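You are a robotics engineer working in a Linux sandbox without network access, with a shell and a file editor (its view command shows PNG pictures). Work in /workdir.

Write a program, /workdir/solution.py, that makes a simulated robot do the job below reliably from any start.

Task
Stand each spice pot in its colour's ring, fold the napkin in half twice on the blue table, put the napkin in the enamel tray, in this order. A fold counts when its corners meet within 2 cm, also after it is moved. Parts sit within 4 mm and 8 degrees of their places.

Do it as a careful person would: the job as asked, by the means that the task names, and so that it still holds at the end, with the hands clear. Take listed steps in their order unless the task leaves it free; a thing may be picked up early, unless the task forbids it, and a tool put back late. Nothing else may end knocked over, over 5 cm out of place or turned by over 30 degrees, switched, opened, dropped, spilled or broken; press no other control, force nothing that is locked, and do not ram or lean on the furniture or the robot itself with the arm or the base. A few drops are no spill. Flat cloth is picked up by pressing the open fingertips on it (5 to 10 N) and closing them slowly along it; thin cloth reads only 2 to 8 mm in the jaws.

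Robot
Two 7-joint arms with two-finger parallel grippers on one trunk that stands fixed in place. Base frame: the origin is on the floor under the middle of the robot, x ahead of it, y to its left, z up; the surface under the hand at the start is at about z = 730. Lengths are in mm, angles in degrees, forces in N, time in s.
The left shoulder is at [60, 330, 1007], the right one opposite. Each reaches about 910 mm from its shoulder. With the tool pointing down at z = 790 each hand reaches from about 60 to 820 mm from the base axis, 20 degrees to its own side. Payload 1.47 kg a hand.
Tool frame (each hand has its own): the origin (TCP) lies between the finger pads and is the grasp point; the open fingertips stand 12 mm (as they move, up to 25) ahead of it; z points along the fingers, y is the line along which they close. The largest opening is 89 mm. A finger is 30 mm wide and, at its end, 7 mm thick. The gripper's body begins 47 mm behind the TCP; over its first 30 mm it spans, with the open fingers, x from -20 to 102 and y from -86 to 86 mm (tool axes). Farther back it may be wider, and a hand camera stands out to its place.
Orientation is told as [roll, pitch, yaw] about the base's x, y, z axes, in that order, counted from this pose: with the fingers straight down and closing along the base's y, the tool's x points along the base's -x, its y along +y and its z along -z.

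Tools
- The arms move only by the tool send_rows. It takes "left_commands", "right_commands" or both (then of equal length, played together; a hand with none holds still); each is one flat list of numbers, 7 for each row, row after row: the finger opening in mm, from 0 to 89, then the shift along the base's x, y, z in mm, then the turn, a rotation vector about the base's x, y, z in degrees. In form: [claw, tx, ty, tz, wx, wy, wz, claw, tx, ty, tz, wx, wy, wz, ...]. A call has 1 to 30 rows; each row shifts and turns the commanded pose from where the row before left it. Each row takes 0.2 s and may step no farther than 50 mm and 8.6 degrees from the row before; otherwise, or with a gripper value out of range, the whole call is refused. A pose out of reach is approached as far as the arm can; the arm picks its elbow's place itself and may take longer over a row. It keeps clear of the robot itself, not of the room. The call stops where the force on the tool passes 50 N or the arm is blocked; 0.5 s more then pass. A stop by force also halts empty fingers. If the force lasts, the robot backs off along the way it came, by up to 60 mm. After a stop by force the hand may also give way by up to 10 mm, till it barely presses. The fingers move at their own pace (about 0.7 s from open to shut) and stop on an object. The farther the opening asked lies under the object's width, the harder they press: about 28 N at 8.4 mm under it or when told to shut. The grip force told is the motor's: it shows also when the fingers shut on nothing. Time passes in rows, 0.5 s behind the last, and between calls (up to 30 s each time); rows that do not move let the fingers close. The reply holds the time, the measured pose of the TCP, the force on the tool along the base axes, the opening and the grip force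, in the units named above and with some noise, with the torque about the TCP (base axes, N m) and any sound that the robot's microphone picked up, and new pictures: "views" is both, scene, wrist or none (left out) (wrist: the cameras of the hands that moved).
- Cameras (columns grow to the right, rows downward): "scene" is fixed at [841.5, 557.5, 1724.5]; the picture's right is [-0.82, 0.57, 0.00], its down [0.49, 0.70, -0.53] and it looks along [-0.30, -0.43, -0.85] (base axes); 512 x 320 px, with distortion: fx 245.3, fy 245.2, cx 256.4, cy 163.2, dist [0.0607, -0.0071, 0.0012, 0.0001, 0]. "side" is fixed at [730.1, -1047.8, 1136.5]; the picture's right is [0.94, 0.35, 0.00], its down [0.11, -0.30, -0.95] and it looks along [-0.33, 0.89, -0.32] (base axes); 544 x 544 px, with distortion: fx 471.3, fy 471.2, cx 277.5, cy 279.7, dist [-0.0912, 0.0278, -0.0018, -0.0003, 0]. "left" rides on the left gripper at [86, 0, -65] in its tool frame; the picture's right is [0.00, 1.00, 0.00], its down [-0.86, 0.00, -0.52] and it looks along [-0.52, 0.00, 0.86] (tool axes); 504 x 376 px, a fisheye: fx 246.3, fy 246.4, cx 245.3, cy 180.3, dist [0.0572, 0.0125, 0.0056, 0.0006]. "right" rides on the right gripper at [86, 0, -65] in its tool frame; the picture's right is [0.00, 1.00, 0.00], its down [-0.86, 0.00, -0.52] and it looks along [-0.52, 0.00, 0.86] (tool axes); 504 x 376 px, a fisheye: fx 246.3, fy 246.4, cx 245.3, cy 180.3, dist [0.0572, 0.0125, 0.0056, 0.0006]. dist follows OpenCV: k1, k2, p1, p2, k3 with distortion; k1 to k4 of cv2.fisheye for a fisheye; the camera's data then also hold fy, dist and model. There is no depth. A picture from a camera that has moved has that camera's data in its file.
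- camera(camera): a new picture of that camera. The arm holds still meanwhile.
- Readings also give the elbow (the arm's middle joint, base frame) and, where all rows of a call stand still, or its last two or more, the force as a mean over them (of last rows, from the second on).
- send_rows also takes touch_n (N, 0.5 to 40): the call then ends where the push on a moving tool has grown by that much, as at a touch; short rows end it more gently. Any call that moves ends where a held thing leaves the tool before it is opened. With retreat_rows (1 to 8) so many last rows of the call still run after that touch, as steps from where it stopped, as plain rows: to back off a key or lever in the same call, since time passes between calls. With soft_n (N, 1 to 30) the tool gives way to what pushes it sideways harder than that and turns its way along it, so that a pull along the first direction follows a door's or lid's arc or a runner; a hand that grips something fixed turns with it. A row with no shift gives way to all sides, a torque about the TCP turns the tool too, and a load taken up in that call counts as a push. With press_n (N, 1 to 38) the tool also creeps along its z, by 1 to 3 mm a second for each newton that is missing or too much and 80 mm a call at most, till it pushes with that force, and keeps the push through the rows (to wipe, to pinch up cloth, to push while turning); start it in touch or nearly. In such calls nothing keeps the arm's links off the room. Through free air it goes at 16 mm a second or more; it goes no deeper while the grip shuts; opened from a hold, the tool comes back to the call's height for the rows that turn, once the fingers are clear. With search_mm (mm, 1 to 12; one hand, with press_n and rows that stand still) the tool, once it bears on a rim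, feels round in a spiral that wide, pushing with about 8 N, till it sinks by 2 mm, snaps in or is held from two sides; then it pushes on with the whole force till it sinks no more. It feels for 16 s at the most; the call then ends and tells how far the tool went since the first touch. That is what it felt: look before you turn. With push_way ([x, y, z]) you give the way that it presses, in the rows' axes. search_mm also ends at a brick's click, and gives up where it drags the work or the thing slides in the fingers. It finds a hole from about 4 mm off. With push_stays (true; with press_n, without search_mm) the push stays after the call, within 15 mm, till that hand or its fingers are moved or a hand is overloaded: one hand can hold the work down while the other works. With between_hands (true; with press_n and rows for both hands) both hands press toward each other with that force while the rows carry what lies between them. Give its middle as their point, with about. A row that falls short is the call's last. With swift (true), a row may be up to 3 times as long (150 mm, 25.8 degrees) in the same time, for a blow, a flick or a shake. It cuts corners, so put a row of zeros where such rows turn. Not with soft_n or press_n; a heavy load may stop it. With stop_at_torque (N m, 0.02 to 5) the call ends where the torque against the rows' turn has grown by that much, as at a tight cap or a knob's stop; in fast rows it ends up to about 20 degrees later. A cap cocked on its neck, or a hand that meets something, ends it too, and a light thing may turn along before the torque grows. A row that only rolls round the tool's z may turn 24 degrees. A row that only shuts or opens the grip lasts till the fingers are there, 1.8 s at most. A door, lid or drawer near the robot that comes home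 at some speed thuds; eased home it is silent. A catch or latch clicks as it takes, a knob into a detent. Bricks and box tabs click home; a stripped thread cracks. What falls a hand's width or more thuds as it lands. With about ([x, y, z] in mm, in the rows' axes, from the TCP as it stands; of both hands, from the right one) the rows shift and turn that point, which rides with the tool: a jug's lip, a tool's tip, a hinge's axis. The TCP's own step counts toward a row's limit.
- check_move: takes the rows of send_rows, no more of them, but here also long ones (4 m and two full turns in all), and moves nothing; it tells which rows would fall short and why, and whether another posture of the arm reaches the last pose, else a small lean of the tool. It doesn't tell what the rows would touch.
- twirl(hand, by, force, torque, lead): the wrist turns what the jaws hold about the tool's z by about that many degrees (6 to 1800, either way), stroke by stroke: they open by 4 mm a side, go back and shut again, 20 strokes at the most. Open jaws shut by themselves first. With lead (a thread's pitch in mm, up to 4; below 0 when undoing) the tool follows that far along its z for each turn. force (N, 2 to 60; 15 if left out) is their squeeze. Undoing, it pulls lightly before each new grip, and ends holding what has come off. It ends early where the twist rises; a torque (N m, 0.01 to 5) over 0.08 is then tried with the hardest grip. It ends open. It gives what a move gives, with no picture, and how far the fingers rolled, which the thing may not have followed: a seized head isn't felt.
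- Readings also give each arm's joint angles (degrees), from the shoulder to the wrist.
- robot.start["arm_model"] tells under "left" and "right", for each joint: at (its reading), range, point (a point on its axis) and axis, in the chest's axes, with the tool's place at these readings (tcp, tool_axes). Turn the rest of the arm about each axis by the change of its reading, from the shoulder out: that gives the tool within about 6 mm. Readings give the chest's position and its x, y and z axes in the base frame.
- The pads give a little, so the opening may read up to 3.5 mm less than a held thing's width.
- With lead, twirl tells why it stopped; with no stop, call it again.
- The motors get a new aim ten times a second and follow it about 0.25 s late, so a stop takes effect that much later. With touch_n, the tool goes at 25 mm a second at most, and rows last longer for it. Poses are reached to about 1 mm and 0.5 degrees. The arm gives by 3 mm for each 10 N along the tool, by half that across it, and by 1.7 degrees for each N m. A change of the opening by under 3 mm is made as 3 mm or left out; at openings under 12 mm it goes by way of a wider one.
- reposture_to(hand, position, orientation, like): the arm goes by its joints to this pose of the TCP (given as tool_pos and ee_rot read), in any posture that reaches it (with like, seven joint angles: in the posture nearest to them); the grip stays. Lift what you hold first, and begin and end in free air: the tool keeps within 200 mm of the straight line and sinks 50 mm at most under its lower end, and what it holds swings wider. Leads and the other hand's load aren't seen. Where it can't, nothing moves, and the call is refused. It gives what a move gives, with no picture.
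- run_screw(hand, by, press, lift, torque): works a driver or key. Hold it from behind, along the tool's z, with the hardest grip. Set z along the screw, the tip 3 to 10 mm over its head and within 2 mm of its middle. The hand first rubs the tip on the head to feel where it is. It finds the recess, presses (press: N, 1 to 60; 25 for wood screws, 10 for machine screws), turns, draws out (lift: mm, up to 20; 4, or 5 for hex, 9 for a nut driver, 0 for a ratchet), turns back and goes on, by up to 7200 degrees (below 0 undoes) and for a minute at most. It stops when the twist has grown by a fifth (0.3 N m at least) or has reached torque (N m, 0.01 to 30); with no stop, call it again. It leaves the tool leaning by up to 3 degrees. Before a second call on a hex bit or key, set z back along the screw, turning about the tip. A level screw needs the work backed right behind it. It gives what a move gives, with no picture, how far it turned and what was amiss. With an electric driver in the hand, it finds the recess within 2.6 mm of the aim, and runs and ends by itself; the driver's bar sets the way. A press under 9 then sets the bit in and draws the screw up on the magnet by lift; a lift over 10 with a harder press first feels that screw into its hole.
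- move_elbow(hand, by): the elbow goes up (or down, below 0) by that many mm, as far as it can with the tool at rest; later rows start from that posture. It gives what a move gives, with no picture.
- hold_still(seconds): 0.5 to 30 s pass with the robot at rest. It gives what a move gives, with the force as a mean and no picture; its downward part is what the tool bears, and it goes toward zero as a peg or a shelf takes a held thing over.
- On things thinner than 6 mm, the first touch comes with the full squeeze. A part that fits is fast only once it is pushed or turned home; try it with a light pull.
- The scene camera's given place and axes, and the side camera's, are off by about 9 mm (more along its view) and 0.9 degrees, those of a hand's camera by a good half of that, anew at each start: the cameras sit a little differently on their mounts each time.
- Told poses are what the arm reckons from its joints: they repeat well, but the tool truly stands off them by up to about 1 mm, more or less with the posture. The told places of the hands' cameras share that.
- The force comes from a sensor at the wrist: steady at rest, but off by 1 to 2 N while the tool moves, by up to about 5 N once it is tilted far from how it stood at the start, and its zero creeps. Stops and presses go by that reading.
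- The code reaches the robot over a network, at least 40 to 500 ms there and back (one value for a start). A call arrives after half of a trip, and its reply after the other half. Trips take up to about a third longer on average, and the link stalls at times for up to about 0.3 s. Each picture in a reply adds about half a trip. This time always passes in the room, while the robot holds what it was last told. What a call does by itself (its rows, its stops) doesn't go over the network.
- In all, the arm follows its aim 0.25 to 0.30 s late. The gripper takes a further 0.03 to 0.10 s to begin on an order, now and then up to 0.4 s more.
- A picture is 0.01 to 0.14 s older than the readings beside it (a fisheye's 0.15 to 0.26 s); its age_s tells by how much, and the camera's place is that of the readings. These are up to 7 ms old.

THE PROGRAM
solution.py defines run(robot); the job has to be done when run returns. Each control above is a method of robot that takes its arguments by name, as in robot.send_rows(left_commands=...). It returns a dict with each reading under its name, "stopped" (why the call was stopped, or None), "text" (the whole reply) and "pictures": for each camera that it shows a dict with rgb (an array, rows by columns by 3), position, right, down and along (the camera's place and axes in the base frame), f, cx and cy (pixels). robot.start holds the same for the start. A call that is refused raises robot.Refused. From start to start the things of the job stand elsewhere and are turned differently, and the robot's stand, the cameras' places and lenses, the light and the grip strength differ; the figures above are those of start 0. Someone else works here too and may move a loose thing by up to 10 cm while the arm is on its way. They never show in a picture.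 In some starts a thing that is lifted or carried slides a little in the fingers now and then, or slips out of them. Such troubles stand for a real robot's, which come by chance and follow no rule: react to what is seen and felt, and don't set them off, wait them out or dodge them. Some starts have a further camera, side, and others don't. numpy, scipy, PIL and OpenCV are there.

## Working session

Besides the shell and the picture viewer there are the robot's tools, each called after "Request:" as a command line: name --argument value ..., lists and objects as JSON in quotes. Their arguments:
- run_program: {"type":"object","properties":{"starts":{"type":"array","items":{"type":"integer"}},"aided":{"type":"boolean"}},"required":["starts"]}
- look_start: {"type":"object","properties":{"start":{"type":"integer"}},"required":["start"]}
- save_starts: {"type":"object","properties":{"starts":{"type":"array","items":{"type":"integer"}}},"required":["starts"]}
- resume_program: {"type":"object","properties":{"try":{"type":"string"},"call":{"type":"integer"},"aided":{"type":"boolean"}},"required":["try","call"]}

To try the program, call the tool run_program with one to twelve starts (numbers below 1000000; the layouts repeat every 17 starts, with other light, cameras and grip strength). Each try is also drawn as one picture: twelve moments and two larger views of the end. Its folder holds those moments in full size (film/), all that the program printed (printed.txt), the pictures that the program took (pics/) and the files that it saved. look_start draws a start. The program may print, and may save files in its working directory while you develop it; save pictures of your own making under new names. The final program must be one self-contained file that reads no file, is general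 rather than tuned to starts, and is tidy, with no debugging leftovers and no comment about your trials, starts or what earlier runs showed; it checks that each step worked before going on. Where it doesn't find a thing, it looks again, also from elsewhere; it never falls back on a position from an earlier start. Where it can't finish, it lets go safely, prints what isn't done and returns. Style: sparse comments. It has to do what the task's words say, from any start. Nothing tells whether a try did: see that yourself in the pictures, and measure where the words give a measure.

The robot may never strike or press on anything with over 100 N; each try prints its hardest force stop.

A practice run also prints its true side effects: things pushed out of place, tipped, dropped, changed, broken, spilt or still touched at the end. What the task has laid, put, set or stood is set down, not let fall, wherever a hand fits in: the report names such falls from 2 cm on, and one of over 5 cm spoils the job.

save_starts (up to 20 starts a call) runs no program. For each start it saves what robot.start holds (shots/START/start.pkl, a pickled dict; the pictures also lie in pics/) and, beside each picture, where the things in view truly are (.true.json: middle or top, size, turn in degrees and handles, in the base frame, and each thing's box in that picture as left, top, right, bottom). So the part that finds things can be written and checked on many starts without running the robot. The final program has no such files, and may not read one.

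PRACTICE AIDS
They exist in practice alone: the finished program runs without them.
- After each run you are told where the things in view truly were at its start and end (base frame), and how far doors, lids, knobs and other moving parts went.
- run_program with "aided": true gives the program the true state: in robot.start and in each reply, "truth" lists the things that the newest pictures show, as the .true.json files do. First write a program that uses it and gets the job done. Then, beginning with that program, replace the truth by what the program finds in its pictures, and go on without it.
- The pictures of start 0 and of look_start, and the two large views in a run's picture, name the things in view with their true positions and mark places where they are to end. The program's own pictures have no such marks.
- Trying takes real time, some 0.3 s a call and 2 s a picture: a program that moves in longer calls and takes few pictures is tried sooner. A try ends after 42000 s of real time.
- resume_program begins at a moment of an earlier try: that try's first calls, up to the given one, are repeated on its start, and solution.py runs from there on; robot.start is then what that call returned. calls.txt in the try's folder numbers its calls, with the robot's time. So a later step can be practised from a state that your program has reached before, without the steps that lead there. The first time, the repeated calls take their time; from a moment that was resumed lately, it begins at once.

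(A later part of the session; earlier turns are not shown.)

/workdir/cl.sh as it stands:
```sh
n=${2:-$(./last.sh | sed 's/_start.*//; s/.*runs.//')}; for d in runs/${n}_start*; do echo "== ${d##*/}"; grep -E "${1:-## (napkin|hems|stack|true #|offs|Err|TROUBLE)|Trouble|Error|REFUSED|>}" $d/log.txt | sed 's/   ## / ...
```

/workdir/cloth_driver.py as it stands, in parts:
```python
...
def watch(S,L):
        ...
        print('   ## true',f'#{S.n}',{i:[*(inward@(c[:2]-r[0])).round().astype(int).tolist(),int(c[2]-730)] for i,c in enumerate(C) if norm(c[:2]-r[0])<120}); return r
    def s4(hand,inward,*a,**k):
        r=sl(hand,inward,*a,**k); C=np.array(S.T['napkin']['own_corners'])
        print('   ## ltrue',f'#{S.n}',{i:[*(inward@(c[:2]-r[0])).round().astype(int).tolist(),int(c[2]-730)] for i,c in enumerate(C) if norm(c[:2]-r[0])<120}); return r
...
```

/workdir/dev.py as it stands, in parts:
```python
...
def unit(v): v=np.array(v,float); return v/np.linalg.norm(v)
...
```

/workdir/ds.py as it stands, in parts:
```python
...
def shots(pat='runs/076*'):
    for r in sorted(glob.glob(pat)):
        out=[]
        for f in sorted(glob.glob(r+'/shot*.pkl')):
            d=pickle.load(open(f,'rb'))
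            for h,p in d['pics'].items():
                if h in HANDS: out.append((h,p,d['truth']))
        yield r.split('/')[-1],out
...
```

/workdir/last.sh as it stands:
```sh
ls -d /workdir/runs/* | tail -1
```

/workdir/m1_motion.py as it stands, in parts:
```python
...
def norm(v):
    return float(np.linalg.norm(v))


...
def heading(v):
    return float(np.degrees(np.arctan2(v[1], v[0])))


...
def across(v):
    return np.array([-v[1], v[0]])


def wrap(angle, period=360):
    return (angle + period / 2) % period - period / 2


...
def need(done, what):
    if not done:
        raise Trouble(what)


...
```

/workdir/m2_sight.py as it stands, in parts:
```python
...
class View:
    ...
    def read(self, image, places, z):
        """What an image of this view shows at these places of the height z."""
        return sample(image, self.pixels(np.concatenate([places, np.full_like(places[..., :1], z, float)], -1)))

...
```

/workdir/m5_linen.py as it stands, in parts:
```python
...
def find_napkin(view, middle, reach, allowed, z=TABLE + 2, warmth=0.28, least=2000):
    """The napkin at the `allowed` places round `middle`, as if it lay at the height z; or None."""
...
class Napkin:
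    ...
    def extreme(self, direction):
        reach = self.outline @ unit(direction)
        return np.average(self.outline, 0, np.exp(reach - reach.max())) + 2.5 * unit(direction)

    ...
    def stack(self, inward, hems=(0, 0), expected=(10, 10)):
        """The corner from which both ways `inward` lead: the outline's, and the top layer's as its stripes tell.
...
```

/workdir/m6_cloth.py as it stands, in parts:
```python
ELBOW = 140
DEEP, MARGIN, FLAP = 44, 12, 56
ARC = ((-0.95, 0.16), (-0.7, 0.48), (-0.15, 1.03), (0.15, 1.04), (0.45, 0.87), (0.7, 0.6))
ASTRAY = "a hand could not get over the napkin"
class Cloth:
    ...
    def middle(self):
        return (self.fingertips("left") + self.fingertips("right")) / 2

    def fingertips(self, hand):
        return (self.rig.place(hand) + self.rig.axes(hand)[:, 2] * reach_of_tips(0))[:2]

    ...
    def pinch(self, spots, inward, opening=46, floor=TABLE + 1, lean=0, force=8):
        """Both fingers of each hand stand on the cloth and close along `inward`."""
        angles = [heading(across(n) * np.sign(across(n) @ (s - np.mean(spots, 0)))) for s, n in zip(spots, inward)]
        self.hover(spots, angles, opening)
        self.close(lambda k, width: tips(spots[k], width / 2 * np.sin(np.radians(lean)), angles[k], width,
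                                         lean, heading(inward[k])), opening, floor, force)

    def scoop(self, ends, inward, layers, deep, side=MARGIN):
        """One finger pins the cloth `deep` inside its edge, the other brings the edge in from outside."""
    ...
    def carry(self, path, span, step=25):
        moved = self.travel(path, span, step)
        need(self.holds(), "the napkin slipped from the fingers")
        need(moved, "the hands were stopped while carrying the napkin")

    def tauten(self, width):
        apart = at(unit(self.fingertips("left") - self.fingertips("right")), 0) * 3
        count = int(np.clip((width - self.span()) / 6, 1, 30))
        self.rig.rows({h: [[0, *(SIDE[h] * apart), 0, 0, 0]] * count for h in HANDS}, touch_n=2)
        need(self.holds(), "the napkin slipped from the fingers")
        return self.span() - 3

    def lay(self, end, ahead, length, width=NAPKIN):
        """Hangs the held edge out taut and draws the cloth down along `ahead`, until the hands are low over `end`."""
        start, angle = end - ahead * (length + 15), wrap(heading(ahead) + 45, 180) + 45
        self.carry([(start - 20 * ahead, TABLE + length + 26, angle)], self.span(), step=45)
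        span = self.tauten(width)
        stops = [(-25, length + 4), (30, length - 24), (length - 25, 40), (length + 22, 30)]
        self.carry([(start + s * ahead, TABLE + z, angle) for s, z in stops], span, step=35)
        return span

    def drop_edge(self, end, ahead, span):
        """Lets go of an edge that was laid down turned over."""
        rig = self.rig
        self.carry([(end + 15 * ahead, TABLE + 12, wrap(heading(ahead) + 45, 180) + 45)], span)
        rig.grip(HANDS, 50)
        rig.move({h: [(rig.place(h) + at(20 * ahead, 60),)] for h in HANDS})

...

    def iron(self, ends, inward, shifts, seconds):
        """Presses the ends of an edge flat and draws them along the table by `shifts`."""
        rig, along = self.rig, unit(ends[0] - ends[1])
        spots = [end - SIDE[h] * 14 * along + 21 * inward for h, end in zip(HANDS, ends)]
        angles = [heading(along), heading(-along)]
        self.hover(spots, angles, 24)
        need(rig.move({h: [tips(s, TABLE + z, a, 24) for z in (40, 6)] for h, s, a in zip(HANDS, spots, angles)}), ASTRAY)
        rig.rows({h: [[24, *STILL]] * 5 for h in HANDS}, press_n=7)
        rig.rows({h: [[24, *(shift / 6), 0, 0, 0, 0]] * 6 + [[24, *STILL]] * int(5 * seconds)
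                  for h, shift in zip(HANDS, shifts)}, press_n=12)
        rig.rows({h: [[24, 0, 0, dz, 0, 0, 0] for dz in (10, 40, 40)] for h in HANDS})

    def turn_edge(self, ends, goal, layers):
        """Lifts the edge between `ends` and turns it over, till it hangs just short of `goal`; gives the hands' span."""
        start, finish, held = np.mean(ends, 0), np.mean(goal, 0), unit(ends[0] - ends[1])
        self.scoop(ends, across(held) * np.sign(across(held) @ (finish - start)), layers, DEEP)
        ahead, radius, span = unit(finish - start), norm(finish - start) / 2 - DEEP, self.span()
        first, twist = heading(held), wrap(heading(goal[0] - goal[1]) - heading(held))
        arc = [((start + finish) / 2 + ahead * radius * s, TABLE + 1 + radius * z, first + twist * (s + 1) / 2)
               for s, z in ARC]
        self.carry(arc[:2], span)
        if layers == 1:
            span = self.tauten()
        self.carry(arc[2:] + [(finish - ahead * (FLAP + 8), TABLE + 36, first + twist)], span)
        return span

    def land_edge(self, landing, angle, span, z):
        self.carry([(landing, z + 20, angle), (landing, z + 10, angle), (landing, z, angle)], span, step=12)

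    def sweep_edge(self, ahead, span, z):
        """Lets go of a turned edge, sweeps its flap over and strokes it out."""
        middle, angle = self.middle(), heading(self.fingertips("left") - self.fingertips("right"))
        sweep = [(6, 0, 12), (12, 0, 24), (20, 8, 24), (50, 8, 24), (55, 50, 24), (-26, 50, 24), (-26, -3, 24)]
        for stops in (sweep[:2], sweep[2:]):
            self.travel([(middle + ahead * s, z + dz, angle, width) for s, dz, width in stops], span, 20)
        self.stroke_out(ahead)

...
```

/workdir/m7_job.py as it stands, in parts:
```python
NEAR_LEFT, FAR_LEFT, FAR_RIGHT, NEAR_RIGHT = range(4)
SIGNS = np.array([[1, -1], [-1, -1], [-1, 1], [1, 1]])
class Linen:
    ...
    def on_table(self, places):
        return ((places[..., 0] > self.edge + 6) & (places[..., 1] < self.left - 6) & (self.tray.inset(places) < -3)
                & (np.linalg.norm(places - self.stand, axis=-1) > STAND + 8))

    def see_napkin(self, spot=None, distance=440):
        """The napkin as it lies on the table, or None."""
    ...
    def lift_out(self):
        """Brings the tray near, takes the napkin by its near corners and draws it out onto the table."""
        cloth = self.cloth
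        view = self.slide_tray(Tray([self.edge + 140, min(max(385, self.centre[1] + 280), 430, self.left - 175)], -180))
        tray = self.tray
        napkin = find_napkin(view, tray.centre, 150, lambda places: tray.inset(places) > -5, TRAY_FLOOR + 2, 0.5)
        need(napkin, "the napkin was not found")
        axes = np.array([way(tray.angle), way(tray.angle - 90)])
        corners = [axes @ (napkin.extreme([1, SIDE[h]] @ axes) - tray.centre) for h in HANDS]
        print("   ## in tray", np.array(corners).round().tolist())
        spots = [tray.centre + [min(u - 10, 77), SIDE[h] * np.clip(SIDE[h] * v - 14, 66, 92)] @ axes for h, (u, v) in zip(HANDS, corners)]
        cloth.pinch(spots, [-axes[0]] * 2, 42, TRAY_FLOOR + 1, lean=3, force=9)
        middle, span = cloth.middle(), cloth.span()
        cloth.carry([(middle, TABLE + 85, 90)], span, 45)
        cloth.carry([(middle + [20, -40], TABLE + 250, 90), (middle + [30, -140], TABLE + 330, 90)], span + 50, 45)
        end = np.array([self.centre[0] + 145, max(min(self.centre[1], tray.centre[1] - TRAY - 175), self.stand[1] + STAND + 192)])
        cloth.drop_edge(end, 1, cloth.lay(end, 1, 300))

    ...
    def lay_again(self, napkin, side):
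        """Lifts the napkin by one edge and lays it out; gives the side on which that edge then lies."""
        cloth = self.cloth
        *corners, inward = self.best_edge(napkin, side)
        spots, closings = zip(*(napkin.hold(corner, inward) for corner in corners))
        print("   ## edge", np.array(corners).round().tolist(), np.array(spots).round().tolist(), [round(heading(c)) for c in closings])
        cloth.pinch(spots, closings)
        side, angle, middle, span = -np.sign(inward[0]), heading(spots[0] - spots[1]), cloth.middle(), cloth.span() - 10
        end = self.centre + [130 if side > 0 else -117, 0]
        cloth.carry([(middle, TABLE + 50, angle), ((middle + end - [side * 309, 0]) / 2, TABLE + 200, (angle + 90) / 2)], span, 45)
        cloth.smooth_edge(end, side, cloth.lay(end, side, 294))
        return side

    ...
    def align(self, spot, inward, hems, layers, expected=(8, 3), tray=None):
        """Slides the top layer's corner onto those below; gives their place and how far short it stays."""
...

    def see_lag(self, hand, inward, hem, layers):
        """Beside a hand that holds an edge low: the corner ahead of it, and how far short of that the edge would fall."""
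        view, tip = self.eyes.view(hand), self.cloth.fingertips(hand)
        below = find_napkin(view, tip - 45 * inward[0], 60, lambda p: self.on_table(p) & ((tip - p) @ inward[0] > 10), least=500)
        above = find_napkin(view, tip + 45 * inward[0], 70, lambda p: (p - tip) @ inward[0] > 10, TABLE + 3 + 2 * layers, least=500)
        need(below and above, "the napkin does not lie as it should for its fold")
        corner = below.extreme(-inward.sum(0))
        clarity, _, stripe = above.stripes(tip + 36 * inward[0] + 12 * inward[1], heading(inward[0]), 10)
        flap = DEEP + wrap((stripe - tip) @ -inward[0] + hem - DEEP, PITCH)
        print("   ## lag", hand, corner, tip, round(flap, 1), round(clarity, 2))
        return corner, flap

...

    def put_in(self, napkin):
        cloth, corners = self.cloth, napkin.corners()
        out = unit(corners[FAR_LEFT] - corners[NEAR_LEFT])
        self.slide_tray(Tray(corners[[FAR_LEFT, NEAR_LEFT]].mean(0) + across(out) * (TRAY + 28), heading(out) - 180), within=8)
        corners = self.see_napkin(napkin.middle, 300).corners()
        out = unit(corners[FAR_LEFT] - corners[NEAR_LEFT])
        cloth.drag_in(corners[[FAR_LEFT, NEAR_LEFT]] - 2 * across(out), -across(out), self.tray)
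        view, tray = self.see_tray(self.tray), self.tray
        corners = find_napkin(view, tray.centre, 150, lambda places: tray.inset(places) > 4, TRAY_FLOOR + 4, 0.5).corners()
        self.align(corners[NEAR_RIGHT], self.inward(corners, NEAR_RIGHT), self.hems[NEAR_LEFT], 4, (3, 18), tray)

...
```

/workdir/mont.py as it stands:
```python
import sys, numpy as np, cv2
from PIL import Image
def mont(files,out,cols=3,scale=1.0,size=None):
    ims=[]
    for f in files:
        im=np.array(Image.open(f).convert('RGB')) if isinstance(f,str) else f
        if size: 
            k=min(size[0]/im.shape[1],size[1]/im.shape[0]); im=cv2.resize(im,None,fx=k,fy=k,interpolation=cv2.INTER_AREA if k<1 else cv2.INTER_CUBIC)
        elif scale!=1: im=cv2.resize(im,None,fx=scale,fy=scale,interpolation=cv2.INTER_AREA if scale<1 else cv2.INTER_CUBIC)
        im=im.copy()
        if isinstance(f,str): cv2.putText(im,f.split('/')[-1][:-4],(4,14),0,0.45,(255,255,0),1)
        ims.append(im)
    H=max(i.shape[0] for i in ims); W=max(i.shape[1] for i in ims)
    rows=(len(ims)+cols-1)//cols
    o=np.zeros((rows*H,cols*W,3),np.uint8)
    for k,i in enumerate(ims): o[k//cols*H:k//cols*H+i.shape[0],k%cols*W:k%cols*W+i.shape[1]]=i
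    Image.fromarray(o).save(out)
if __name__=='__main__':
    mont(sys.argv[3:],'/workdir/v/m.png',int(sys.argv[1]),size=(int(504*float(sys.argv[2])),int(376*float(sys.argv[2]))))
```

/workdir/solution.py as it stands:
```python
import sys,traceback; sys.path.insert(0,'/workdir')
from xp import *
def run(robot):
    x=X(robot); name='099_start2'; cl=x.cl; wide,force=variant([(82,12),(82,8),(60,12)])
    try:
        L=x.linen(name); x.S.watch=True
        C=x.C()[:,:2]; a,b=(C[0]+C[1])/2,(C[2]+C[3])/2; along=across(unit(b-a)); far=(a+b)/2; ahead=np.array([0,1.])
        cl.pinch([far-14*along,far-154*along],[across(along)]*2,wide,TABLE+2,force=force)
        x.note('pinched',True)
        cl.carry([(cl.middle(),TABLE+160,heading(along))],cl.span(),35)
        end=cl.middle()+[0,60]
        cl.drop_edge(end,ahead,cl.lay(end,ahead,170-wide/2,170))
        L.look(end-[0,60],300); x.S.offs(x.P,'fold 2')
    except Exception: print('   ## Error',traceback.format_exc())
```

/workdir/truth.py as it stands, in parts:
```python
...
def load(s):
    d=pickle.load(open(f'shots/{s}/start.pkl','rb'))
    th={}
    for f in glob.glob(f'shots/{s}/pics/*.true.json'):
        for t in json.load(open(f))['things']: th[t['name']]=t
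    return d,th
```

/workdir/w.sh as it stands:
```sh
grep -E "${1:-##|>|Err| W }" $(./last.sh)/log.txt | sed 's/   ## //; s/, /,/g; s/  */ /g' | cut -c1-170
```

Request:
resume_program --try "101_start2" --call 147 --aided true

```text
start 2: the program ran to its end; ended at 333 s after 26 calls; force stops 0; side effects: none; picture: runs/102_start2/film.png
truly, at the start (base frame, mm): spice stand middle [514.0, -298.0, 743.0], turned 176.0 degrees; salt pot middle [367.0, -503.0, 758.0], turned -76.0 degrees; pepper pot middle [532.0, -655.0, 758.0], turned 164.0 degrees; chilli pot middle [541.0, -731.0, 758.0], turned -15.0 degrees; turmeric pot middle [614.0, -700.0, 758.0], turned -127.0 degrees; coriander pot middle [454.0, -649.0, 758.0], turned 37.0 degrees; cumin pot middle [535.0, -518.0, 758.0], turned -99.0 degrees; ginger pot middle [603.0, -558.0, 758.0], turned 146.0 degrees; cloves pot middle [541.0, -454.0, 758.0], turned 142.0 degrees; napkin middle [522.0, 131.0, 749.0], its own corners [[462.0, 237.0, 735.0], [395.0, 40.0, 735.0], [561.0, 4.0, 735.0], [635.0, 212.0, 735.0]], 39% lying open; blue table top [640.0, -155.0, 730.0], turned -90.0 degrees; linen tray top [524.0, 129.0, 734.0], turned -102.0 degrees; enamel tray middle [524.0, 129.0, 742.0], turned -102.0 degrees; yellow t-shirt middle [730.0, -147.0, 763.0], its own corners (two of the hem, then the upper outer ends) [[677.0, -226.0, 732.0], [657.0, -51.0, 735.0], [725.0, -80.0, 731.0], [733.0, -169.0, 731.0]], the middle of its top edge [747.0, -83.0, 732.0], 18% lying open; folded teal t-shirt middle [778.0, -462.0, 761.0], turned -89.0 degrees; folded teal t-shirt middle [789.0, -469.0, 740.0], turned -91.0 degrees
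truly, at the end (base frame, mm): spice stand middle [514.0, -298.0, 743.0], turned 176.0 degrees; salt pot middle [367.0, -503.0, 758.0], turned -76.0 degrees; pepper pot middle [532.0, -655.0, 758.0], turned 164.0 degrees; chilli pot middle [541.0, -731.0, 758.0], turned -15.0 degrees; turmeric pot middle [614.0, -700.0, 758.0], turned -127.0 degrees; coriander pot middle [454.0, -649.0, 758.0], turned 37.0 degrees; cumin pot middle [535.0, -518.0, 758.0], turned -99.0 degrees; ginger pot middle [603.0, -558.0, 758.0], turned 146.0 degrees; cloves pot middle [541.0, -454.0, 758.0], turned 142.0 degrees; napkin middle [373.0, 33.0, 736.0], its own corners [[447.0, -40.0, 731.0], [446.0, -24.0, 731.0], [474.0, -49.0, 734.0], [460.0, -45.0, 732.0]], 29% lying open; blue table top [640.0, -155.0, 730.0], turned -90.0 degrees; linen tray top [350.0, 337.0, 734.0], turned -180.0 degrees; enamel tray middle [350.0, 337.0, 742.0], turned -180.0 degrees
```

```bash
cd /workdir && ./w.sh '##|>|Err| W |press' | uniq; cat > vw.py <<'E'
import sys,glob,subprocess,pickle,cv2,numpy as np
from mont import mont
d=sys.argv[3] if len(sys.argv)>3 else subprocess.check_output('./last.sh',shell=True).decode().strip(); ims=[]
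for f in sorted(glob.glob(d+'/shot*.pkl')):
    s=pickle.load(open(f,'rb'))
    for h,p in s['pics'].items():
        if h in('left','right'):
            im=p['rgb'][30:350,85:405].copy(); cv2.putText(im,f"{h} #{s['n']}",(5,15),0,0.5,(255,255,0),1); ims.append(im)
a=sys.argv[1]
mont([ims[int(i)] for i in a.split(',')] if ',' in a else ims[-int(a):],'v/w.png',int(sys.argv[2]))
E
python3 vw.py 3 3
```

```text
variant (82,12)
 W [[451,179,731],[455,164,732],[455,-167,735],[451,-163,731]]
 W [[450,177,731],[452,163,732],[452,-168,735],[448,-162,731]]
6 send press_n=9 11s t291 |l [440 2 746] y180 F[-2 2 10] gap83.2 g4 T[190 50 30] |r [300 5 746] y0 F[ 0 -1 8] gap83.6 g3 T[-70 0 0]
 W [[450,177,731],[452,163,732],[450,-169,735],[446,-163,731]]
7 send press_n=12 8s t293 |l [440 2 746] y180 F[-2 2 12] gap84.0 g5 T[180 50 10] |r [300 6 745] y0 F[-2 -2 12] gap84.8 g5 T[-120 -40 0]
 W [[450,177,731],[453,162,732],[450,-170,735],[446,-163,731]]
8 send press_n=12 86s t303 |l [440 0 756] y180 F[ 0 -1 12] gap4.0 g8 T[-20 -10 10] |r [302 7 756] y-0 F[ 0 -1 12] gap3.6 g21 T[ 50 -90 -10]
 W [[452,145,731],[452,130,732],[452,-133,735],[441,-135,731]]
 W [[443,149,731],[443,135,732],[455,-130,735],[444,-132,731]]
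pinched c3 [444,-132,731] [[-1,281,0],[-1,267,1],[11,2,4]] max 281 top 766.0 gaps 3.6 3.2
 W [[431,17,742],[429,21,755],[457,-11,759],[433,11,755]]
 W [[430,-79,737],[429,-74,751],[457,-109,753],[429,-84,751]]
 W [[440,-93,739],[433,-86,749],[460,-127,755],[439,-99,750]]
 W [[442,-48,731],[442,-31,731],[475,-49,732],[456,-50,733]]
 W [[447,-40,731],[446,-24,731],[475,-47,733],[460,-45,733]]
 W [[447,-40,731],[446,-24,731],[474,-48,733],[460,-45,732]]
 W [[447,-40,731],[446,-24,731],[474,-49,734],[460,-45,732]]
offs fold 2 #26 [[-13,5,-1],[-14,21,-1],[14,-4,2]] max 38
```

View /workdir/v/w.png

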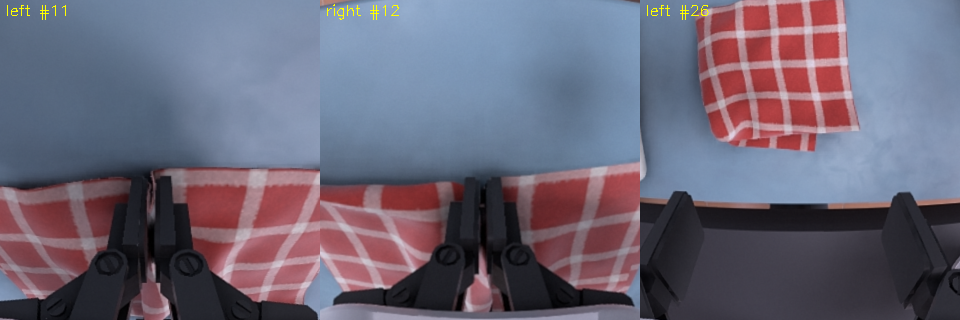

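```bash
cd /workdir && python3 - <<'E'
s=open('m6_cloth.py').read()
s=s.replace('ARC = ((-0.95, 0.16), (-0.7, 0.48), (-0.15, 1.03), (0.15, 1.04), (0.45, 0.87), (0.7, 0.6))','ARC = ((-0.95, 0.16), (-0.75, 0.43), (-0.3, 0.72), (0.25, 0.72), (0.65, 0.45))')
a=s.index("    def iron("); b=s.index("    def land_edge(")
s=s[:a]+'''    def double(self, ends, crease, ahead):
        """Lifts the cloth by the ends of its middle line till its halves hang together, and lays it down so."""
        along, end = unit(ends[0] - ends[1]), crease - 36 * ahead
        self.pinch([ends[0] - 14 * along, ends[1] + 14 * along], [across(along)] * 2)
        self.carry([(self.middle(), TABLE + 175, heading(along))], self.span(), 35)
        self.drop_edge(end, ahead, self.lay(end, ahead, 149))

    def turn_edge(self, ends, goal):
        """Lifts the edge between `ends` and turns it over, till it hangs just short of `goal`; gives the hands' span."""
        start, finish, held = np.mean(ends, 0), np.mean(goal, 0), unit(ends[0] - ends[1])
        self.scoop(ends, across(held) * np.sign(across(held) @ (finish - start)), 2, DEEP)
        ahead, radius, span = unit(finish - start), norm(finish - start) / 2 - DEEP, self.span()
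        first, twist = heading(held), wrap(heading(goal[0] - goal[1]) - heading(held))
        arc = [((start + finish) / 2 + ahead * radius * s, TABLE + 1 + radius * z, first + twist * (s + 1) / 2) for s, z in ARC]
        self.carry(arc + [(finish - ahead * (FLAP + 8), TABLE + 36, first + twist)], span)
        return span

'''+s[b:]
s=s.replace("def tauten(self, width):","def tauten(self):").replace("(width - self.span()) / 6","(NAPKIN - self.span()) / 6").replace("def lay(self, end, ahead, length, width=NAPKIN):","def lay(self, end, ahead, length):").replace("self.tauten(width)","self.tauten()")
s=s.replace("start, angle = end - ahead * (length + 15), wrap(heading(ahead) + 45, 180) + 45","start = end - ahead * (length + 15)").replace("TABLE + length + 26, angle)","TABLE + length + 26, 90)").replace("TABLE + z, angle) for s, z in stops], span, step=35)","TABLE + z, 90) for s, z in stops], span, step=35)").replace("TABLE + 12, wrap(heading(ahead) + 45, 180) + 45)","TABLE + 12, 90)")
s=s.replace("DEEP, MARGIN, FLAP = 44, 12, 56","DEEP, MARGIN, FLAP = 44, 12, 52\nOUT = np.array([1.0, 0.0])")
open('m6_cloth.py','w').write(s)

s=open('m7_job.py').read()
s=s.replace("cloth.drop_edge(end, 1, cloth.lay(end, 1, 300))","cloth.drop_edge(end, OUT, cloth.lay(end, OUT, 300))").replace("cloth.lay(end, side, 294)","cloth.lay(end, side * OUT, 294)")
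a=s.index("    def see_lag("); b=s.index("    def put_in(")
s=s[:a]+'''    def see_lag(self, inward, hems):
        """While the left hand holds the turned edge low: the corner ahead of it, and how far short of that the edge's own would fall."""
        view, tip = self.eyes.view("left"), self.cloth.fingertips("left")
        below = find_napkin(view, tip - 45 * inward[1], 60, lambda p: self.on_table(p) & ((tip - p) @ inward[1] > 10), least=500)
        above = find_napkin(view, tip + 35 * inward[1], 70, lambda p: abs((p - tip) @ inward[1] - 35) < 25, TABLE + 7, least=500)
        need(below and above, "the napkin does not lie as it should for its fold")
        corner = below.extreme(-inward.sum(0))
        stripes = [above.stripes(tip + [8, 30] @ inward, heading(d), 10)[2] for d in inward]
        short = wrap(((stripes - corner) * inward).sum(1) - hems, PITCH)
        print("   ## lag", corner, inward @ (tip - corner), short)
        return corner, short

    def fold_once(self, napkin):
        corners, even = napkin.corners(), NAPKIN % PITCH / 2
        hems = np.array([inward @ (top - corner) for k in range(4) for inward in [self.inward(corners, k)] for corner, top, _ in [napkin.stack(inward)]])
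        self.hems = even + SIGNS * (SIGNS * (hems - even)).mean(0)
        print("   ## hems", hems.round(1).tolist(), self.hems[0])
        self.cloth.double([corners[:2].mean(0), corners[2:].mean(0)], self.centre - [140, 0], -OUT)
        napkin = self.see_napkin(self.centre - [55, 0], 360)
        corners = napkin.corners()
        for k in (FAR_LEFT, FAR_RIGHT):
            self.align(corners[k], self.inward(corners, k), self.hems[k], 2, (3, 6))
        return napkin

    def fold_again(self, napkin):
        cloth, corners, low = self.cloth, napkin.corners(), TABLE + 9
        inward = self.inward(corners, FAR_RIGHT)
        ends, goal = (corners[k] + np.outer([0, 166], inward[0]) for k in (FAR_LEFT, FAR_RIGHT))
        span, angle = cloth.turn_edge(ends, goal), heading(-inward[0])
        cloth.land_edge(goal[0] + [MARGIN + span / 2, FLAP] @ inward, angle, span, low)
        corner, short = self.see_lag(inward, self.hems[NEAR_LEFT])
        cloth.sweep_edge(-inward[1], span, low)
        self.align(corner, inward, self.hems[NEAR_LEFT], 4, (3, 3))
        return self.see_napkin(corner + 85 * inward.sum(0), 300)

'''+s[b:]
s=s.replace("self.align(corners[NEAR_RIGHT], self.inward(corners, NEAR_RIGHT), self.hems[NEAR_LEFT], 4, (3, 18), tray)","self.align(corners[FAR_RIGHT], self.inward(corners, FAR_RIGHT), self.hems[NEAR_LEFT], 4, (3, 18), tray)")
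open('m7_job.py','w').write(s)
s=open('cloth_driver.py').read()
s=s.replace("def s4(hand,inward,*a,**k):\n        r=sl(hand,inward,*a,**k)","def s4(inward,*a,**k):\n        r=sl(inward,*a,**k)")
open('cloth_driver.py','w').write(s)
E
cp cloth_driver.py solution.py; python3 -c "import spy"
```

```text
(no output)
```

Request:
run_program --starts '[4,12,2,6]' --aided true

```text
start 4: the program ran to its end; ended at 515 s after 245 calls; force stops 0; side effects: none; picture: runs/103_start4/film.png
truly, at the start (base frame, mm): spice stand middle [520.0, -180.0, 743.0], turned -102.0 degrees; salt pot middle [390.0, -400.0, 758.0], turned -60.0 degrees; pepper pot middle [666.0, -608.0, 758.0], turned 136.0 degrees; chilli pot middle [706.0, -662.0, 758.0], turned -178.0 degrees; turmeric pot middle [277.0, -411.0, 758.0], turned 178.0 degrees; coriander pot middle [477.0, -438.0, 758.0], turned -130.0 degrees; cumin pot middle [597.0, -519.0, 758.0], turned 158.0 degrees; ginger pot middle [571.0, -632.0, 758.0], turned -41.0 degrees; cloves pot middle [288.0, -592.0, 758.0], turned 51.0 degrees; napkin middle [491.0, 373.0, 749.0], its own corners [[404.0, 459.0, 735.0], [394.0, 251.0, 735.0], [563.0, 262.0, 735.0], [578.0, 482.0, 735.0]], 39% lying open; blue table top [640.0, -55.0, 730.0], turned -90.0 degrees; linen tray top [493.0, 372.0, 734.0], turned -86.0 degrees; yellow t-shirt middle [730.0, -47.0, 763.0], its own corners (two of the hem, then the upper outer ends) [[677.0, -126.0, 732.0], [657.0, 49.0, 735.0], [725.0, 20.0, 731.0], [733.0, -69.0, 731.0]], the middle of its top edge [747.0, 17.0, 732.0], 18% lying open; folded teal t-shirt middle [778.0, -362.0, 761.0], turned -89.0 degrees; folded teal t-shirt middle [789.0, -369.0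, 740.0], turned -91.0 degrees; enamel tray middle [493.0, 372.0, 742.0], turned -86.0 degrees
truly, at the end (base frame, mm): spice stand middle [520.0, -180.0, 743.0], turned -102.0 degrees; salt pot middle [390.0, -400.0, 758.0], turned -60.0 degrees; pepper pot middle [666.0, -608.0, 758.0], turned 136.0 degrees; chilli pot middle [706.0, -662.0, 758.0], turned -178.0 degrees; turmeric pot middle [277.0, -411.0, 758.0], turned 178.0 degrees; coriander pot middle [477.0, -438.0, 758.0], turned -130.0 degrees; cumin pot middle [597.0, -519.0, 758.0], turned 158.0 degrees; ginger pot middle [571.0, -632.0, 758.0], turned -41.0 degrees; cloves pot middle [288.0, -592.0, 758.0], turned 51.0 degrees; napkin middle [487.0, 363.0, 738.0], its own corners [[557.0, 453.0, 741.0], [575.0, 436.0, 738.0], [573.0, 442.0, 737.0], [556.0, 438.0, 735.0]], 28% lying open; blue table top [640.0, -55.0, 730.0], turned -90.0 degrees; linen tray top [493.0, 371.0, 734.0], turned -86.0 degrees; enamel tray middle [493.0, 371.0, 742.0], turned -86.0 degrees
truly, parts that move: door lever turns from 0 (shut) to 40 (open) degrees: -0 at the start, -0 to -0 on the way, -0 at the end

start 12: the program ran to its end; ended at 399 s after 203 calls; force stops 0; side effects: none; picture: runs/103_start12/film.png
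truly, at the start (base frame, mm): spice stand middle [512.0, -254.0, 743.0], turned 102.0 degrees; salt pot middle [549.0, -406.0, 758.0], turned 82.0 degrees; pepper pot middle [543.0, -460.0, 758.0], turned 177.0 degrees; chilli pot middle [603.0, -410.0, 758.0], turned 174.0 degrees; turmeric pot middle [553.0, -550.0, 758.0], turned 121.0 degrees; coriander pot middle [692.0, -162.0, 758.0], turned -168.0 degrees; cumin pot middle [686.0, -345.0, 758.0], turned 179.0 degrees; ginger pot middle [694.0, -509.0, 758.0], turned 121.0 degrees; cloves pot middle [712.0, -441.0, 758.0], turned 38.0 degrees; napkin middle [657.0, 420.0, 749.0], its own corners [[624.0, 538.0, 735.0], [513.0, 362.0, 735.0], [665.0, 288.0, 735.0], [787.0, 473.0, 735.0]], 39% lying open; blue table top [740.0, 45.0, 730.0], turned -90.0 degrees; linen tray top [659.0, 418.0, 734.0], turned -116.0 degrees; inner sleeve middle [570.0, -665.0, 767.0], turned 0.0 degrees; flame spreader middle [555.0, -760.0, 743.0], turned 0.0 degrees; filler cap middle [580.0, -840.0, 740.0], turned 0.0 degrees; outer sleeve middle [680.0, -695.0, 764.0], turned 0.0 degrees
truly, at the end (base frame, mm): spice stand middle [512.0, -254.0, 743.0], turned 102.0 degrees; salt pot middle [549.0, -406.0, 758.0], turned 82.0 degrees; pepper pot middle [543.0, -460.0, 758.0], turned 177.0 degrees; chilli pot middle [603.0, -410.0, 758.0], turned 174.0 degrees; turmeric pot middle [553.0, -550.0, 758.0], turned 121.0 degrees; coriander pot middle [692.0, -162.0, 758.0], turned -168.0 degrees; cumin pot middle [686.0, -345.0, 758.0], turned 179.0 degrees; ginger pot middle [694.0, -509.0, 758.0], turned 121.0 degrees; cloves pot middle [712.0, -441.0, 758.0], turned 38.0 degrees; napkin middle [648.0, 418.0, 737.0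], its own corners [[752.0, 464.0, 735.0], [757.0, 449.0, 737.0], [752.0, 445.0, 736.0], [754.0, 444.0, 735.0]], 27% lying open; blue table top [740.0, 45.0, 730.0], turned -90.0 degrees; linen tray top [658.0, 416.0, 734.0], turned -116.0 degrees; enamel tray middle [658.0, 416.0, 742.0], turned -116.0 degrees; inner sleeve middle [570.0, -665.0, 767.0], turned 0.0 degrees

start 2: the program ran to its end; ended at 290 s after 151 calls; force stops 0; side effects: napkin is still touched; picture: runs/103_start2/film.png
truly, at the start (base frame, mm): spice stand middle [514.0, -298.0, 743.0], turned 176.0 degrees; salt pot middle [367.0, -503.0, 758.0], turned -76.0 degrees; pepper pot middle [532.0, -655.0, 758.0], turned 164.0 degrees; chilli pot middle [541.0, -731.0, 758.0], turned -15.0 degrees; turmeric pot middle [614.0, -700.0, 758.0], turned -127.0 degrees; coriander pot middle [454.0, -649.0, 758.0], turned 37.0 degrees; cumin pot middle [535.0, -518.0, 758.0], turned -99.0 degrees; ginger pot middle [603.0, -558.0, 758.0], turned 146.0 degrees; cloves pot middle [541.0, -454.0, 758.0], turned 142.0 degrees; napkin middle [522.0, 131.0, 749.0], its own corners [[462.0, 237.0, 735.0], [395.0, 40.0, 735.0], [561.0, 4.0, 735.0], [635.0, 212.0, 735.0]], 39% lying open; blue table top [640.0, -155.0, 730.0], turned -90.0 degrees; linen tray top [524.0, 129.0, 734.0], turned -102.0 degrees; enamel tray middle [524.0, 129.0, 742.0], turned -102.0 degrees; yellow t-shirt middle [730.0, -147.0, 763.0], its own corners (two of the hem, then the upper outer ends) [[677.0, -226.0, 732.0], [657.0, -51.0, 735.0], [725.0, -80.0, 731.0], [733.0, -169.0, 731.0]], the middle of its top edge [747.0, -83.0, 732.0], 18% lying open; folded teal t-shirt middle [778.0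, -462.0, 761.0], turned -89.0 degrees; folded teal t-shirt middle [789.0, -469.0, 740.0], turned -91.0 degrees
truly, at the end (base frame, mm): spice stand middle [514.0, -298.0, 743.0], turned 176.0 degrees; salt pot middle [367.0, -503.0, 758.0], turned -76.0 degrees; pepper pot middle [532.0, -655.0, 758.0], turned 164.0 degrees; chilli pot middle [541.0, -731.0, 758.0], turned -15.0 degrees; turmeric pot middle [614.0, -700.0, 758.0], turned -127.0 degrees; coriander pot middle [454.0, -649.0, 758.0], turned 37.0 degrees; cumin pot middle [535.0, -518.0, 758.0], turned -99.0 degrees; ginger pot middle [603.0, -558.0, 758.0], turned 146.0 degrees; cloves pot middle [541.0, -454.0, 758.0], turned 142.0 degrees; napkin middle [366.0, -78.0, 736.0], its own corners [[447.0, -115.0, 758.0], [457.0, -116.0, 765.0], [437.0, -162.0, 743.0], [428.0, -149.0, 731.0]], 26% lying open; blue table top [640.0, -155.0, 730.0], turned -90.0 degrees; linen tray top [351.0, 345.0, 734.0], turned 180.0 degrees; yellow t-shirt middle [730.0, -147.0, 763.0], its own corners (two of the hem, then the upper outer ends) [[677.0, -226.0, 732.0], [657.0, -51.0, 735.0], [725.0, -80.0, 731.0], [733.0, -169.0, 731.0]], the middle of its top edge [747.0, -83.0, 732.0], 18% lying open

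start 6: the program ran to its end; ended at 377 s after 203 calls; force stops 0; side effects: none; picture: runs/103_start6/film.png
truly, at the start (base frame, mm): spice stand middle [494.0, -321.0, 743.0], turned 5.0 degrees; salt pot middle [272.0, -456.0, 758.0], turned -80.0 degrees; pepper pot middle [495.0, -532.0, 758.0], turned 64.0 degrees; chilli pot middle [408.0, -513.0, 758.0], turned 58.0 degrees; turmeric pot middle [505.0, -459.0, 758.0], turned 19.0 degrees; coriander pot middle [735.0, -555.0, 758.0], turned 35.0 degrees; cumin pot middle [642.0, -549.0, 758.0], turned -63.0 degrees; ginger pot middle [464.0, -597.0, 758.0], turned 33.0 degrees; cloves pot middle [565.0, -655.0, 758.0], turned 108.0 degrees; napkin middle [565.0, 315.0, 749.0], its own corners [[544.0, 436.0, 735.0], [416.0, 271.0, 735.0], [561.0, 183.0, 735.0], [699.0, 355.0, 735.0]], 39% lying open; blue table top [640.0, -55.0, 730.0], turned -90.0 degrees; linen tray top [566.0, 313.0, 734.0], turned -121.0 degrees; enamel tray middle [566.0, 313.0, 742.0], turned -121.0 degrees
truly, at the end (base frame, mm): spice stand middle [494.0, -321.0, 743.0], turned 5.0 degrees; salt pot middle [272.0, -456.0, 758.0], turned -80.0 degrees; pepper pot middle [495.0, -532.0, 758.0], turned 64.0 degrees; chilli pot middle [408.0, -513.0, 758.0], turned 58.0 degrees; turmeric pot middle [505.0, -459.0, 758.0], turned 19.0 degrees; coriander pot middle [735.0, -555.0, 758.0], turned 35.0 degrees; cumin pot middle [642.0, -549.0, 758.0], turned -63.0 degrees; ginger pot middle [464.0, -597.0, 758.0], turned 33.0 degrees; cloves pot middle [565.0, -655.0, 758.0], turned 108.0 degrees; napkin middle [563.0, 304.0, 737.0], its own corners [[669.0, 351.0, 735.0], [679.0, 311.0, 736.0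], [672.0, 306.0, 735.0], [673.0, 310.0, 735.0]], 29% lying open; blue table top [640.0, -55.0, 730.0], turned -90.0 degrees; linen tray top [565.0, 310.0, 734.0], turned -121.0 degrees; enamel tray middle [565.0, 310.0, 742.0], turned -121.0 degrees; yellow t-shirt middle [730.0, -47.0, 763.0], its own corners (two of the hem, then the upper outer ends) [[677.0, -126.0, 732.0], [657.0, 49.0, 735.0], [725.0, 20.0, 731.0], [733.0, -69.0, 731.0]], the middle of its top edge [747.0, 17.0, 732.0], 18% lying open
truly, parts that move: door lever turns from 0 (shut) to 40 (open) degrees: -0 at the start, -0 to -0 on the way, -0 at the end
```

```bash
cd /workdir && ./cl.sh '## (lag|ltrue|stack|true #|offs|Err)|Trouble|Error|REFUSED|>'
```

```text
== 103_start12
stack [533. 213.9] [536.2 196.6] [-2.6 17.4] 0.38
true #121 {0: [1,2,1],1: [-1,18,2]}
stack [ 537.7 -135.6] [ 536.2 -136.1] [ 1.5 -0.4] 0.38
true #126 {2: [3,5,1],3: [5,9,1]}
offs fold_once #126 [[3,-16,1],[2,-4,0]] max 343
lag [ 523.6 -132.2] [ 3.5 52.1] [ -7.3 -12.7]
ltrue #137 {0: [2,52,25],1: [-5,51,40],2: [-3,-3,1],3: [-2,2,1]}
stack [ 535.8 -158.6] [ 533.2 -164.2] [ 2.8 -5.5] 0.37
true #150 {0: [7,4,3],1: [11,0,3],2: [9,11,1],3: [10,15,0]}
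offs fold_again #154 [[4,-11,3],[0,-15,3],[1,-4,1]] max 15
stack [546.3 101.3] [559. 120.] [-10.6 19.9] 0.36
true #187 {0: [-13,-11,5],1: [-1,-22,7],2: [5,-19,6],3: [4,-21,5]}
offs put_in #191 [[18,8,0],[5,-2,2],[-1,2,1]] max 20
offs home #203 [[-2,20,0],[3,5,2],[-2,1,1]] max 20
== 103_start2
stack [443.7 178.1] [452.2 159.6] [-7.9 18.8] 0.38
true #135 {0: [5,5,8],1: [-5,16,6]}
stack [ 455.7 -169.6] [ 454.2 -174.2] [ 1.7 -4.6] 0.39
true #140 {2: [4,1,4],3: [15,16,1]}
offs fold_once #140 [[10,-11,-2],[12,-15,3]] max 342
Error Traceback (most recent call last):
spy.Trouble: the napkin does not lie as it should for its fold
== 103_start4
stack [446.7 277.3] [452.6 262.4] [-5.6 15. ] 0.38
true #163 {0: [2,2,1],1: [-4,13,6]}
stack [452.4 -76. ] [449.5 -78.6] [ 2.9 -2.6] 0.38
true #168 {2: [4,2,5],3: [9,20,1]}
offs fold_once #168 [[6,-11,5],[5,-18,4]] max 349
lag [444. -68.6] [ 7.8 44.1] [ 9.8 -6.9]
ltrue #179 {0: [-3,45,15],1: [1,44,47],2: [-2,0,4],3: [3,19,0]}
stack [451.4 -82.8] [441.3 -77.6] [10. 5.3] 0.35
true #192 {0: [10,3,4],1: [13,0,1],2: [4,8,2],3: [10,27,0]}
offs fold_again #196 [[0,-24,4],[-3,-27,1],[6,-19,2]] max 27
stack [424.3 151.4] [446.1 169.9] [-22.4 17.8] 0.32
true #229 {0: [-23,17,12],1: [-5,-2,7],2: [-11,1,7],3: [-8,18,5]}
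offs put_in #233 [[15,-1,7],[-3,-20,2],[3,-17,2]] max 27
offs home #245 [[1,15,6],[19,-2,3],[17,4,2]] max 25
== 103_start6
stack [446.2 211.8] [448.2 193.3] [-1.3 18.6] 0.36
true #121 {0: [1,1,1],1: [-2,18,1]}
stack [ 453.8 -139.2] [ 448.2 -139.9] [ 5.7 -0.5] 0.39
true #126 {2: [5,9,2],3: [4,9,1]}
offs fold_once #126 [[4,-17,0],[-1,0,1]] max 341
lag [ 441.1 -128.5] [ 8.8 47.1] [-1.4 5.8]
ltrue #137 {0: [1,48,13],1: [-5,47,25],2: [-1,3,8],3: [-2,3,1]}
stack [ 437.2 -141.6] [ 457.5 -129.1] [-20.8 11.7] 0.37
true #150 {0: [-17,19,2],1: [-13,12,1],2: [-5,8,1],3: [-7,11,1]}
offs fold_again #154 [[9,8,1],[6,1,0],[-2,-3,0]] max 16
stack [401.4 82.7] [429.6 111.3] [-31.8 24.6] 0.37
true #187 {0: [-28,32,5],1: [1,3,6],2: [9,6,5],3: [5,7,5]}
offs put_in #191 [[29,29,0],[4,-4,1],[-4,-2,0]] max 45
offs home #203 [[-4,41,0],[6,1,1],[-1,-4,0]] max 45
```

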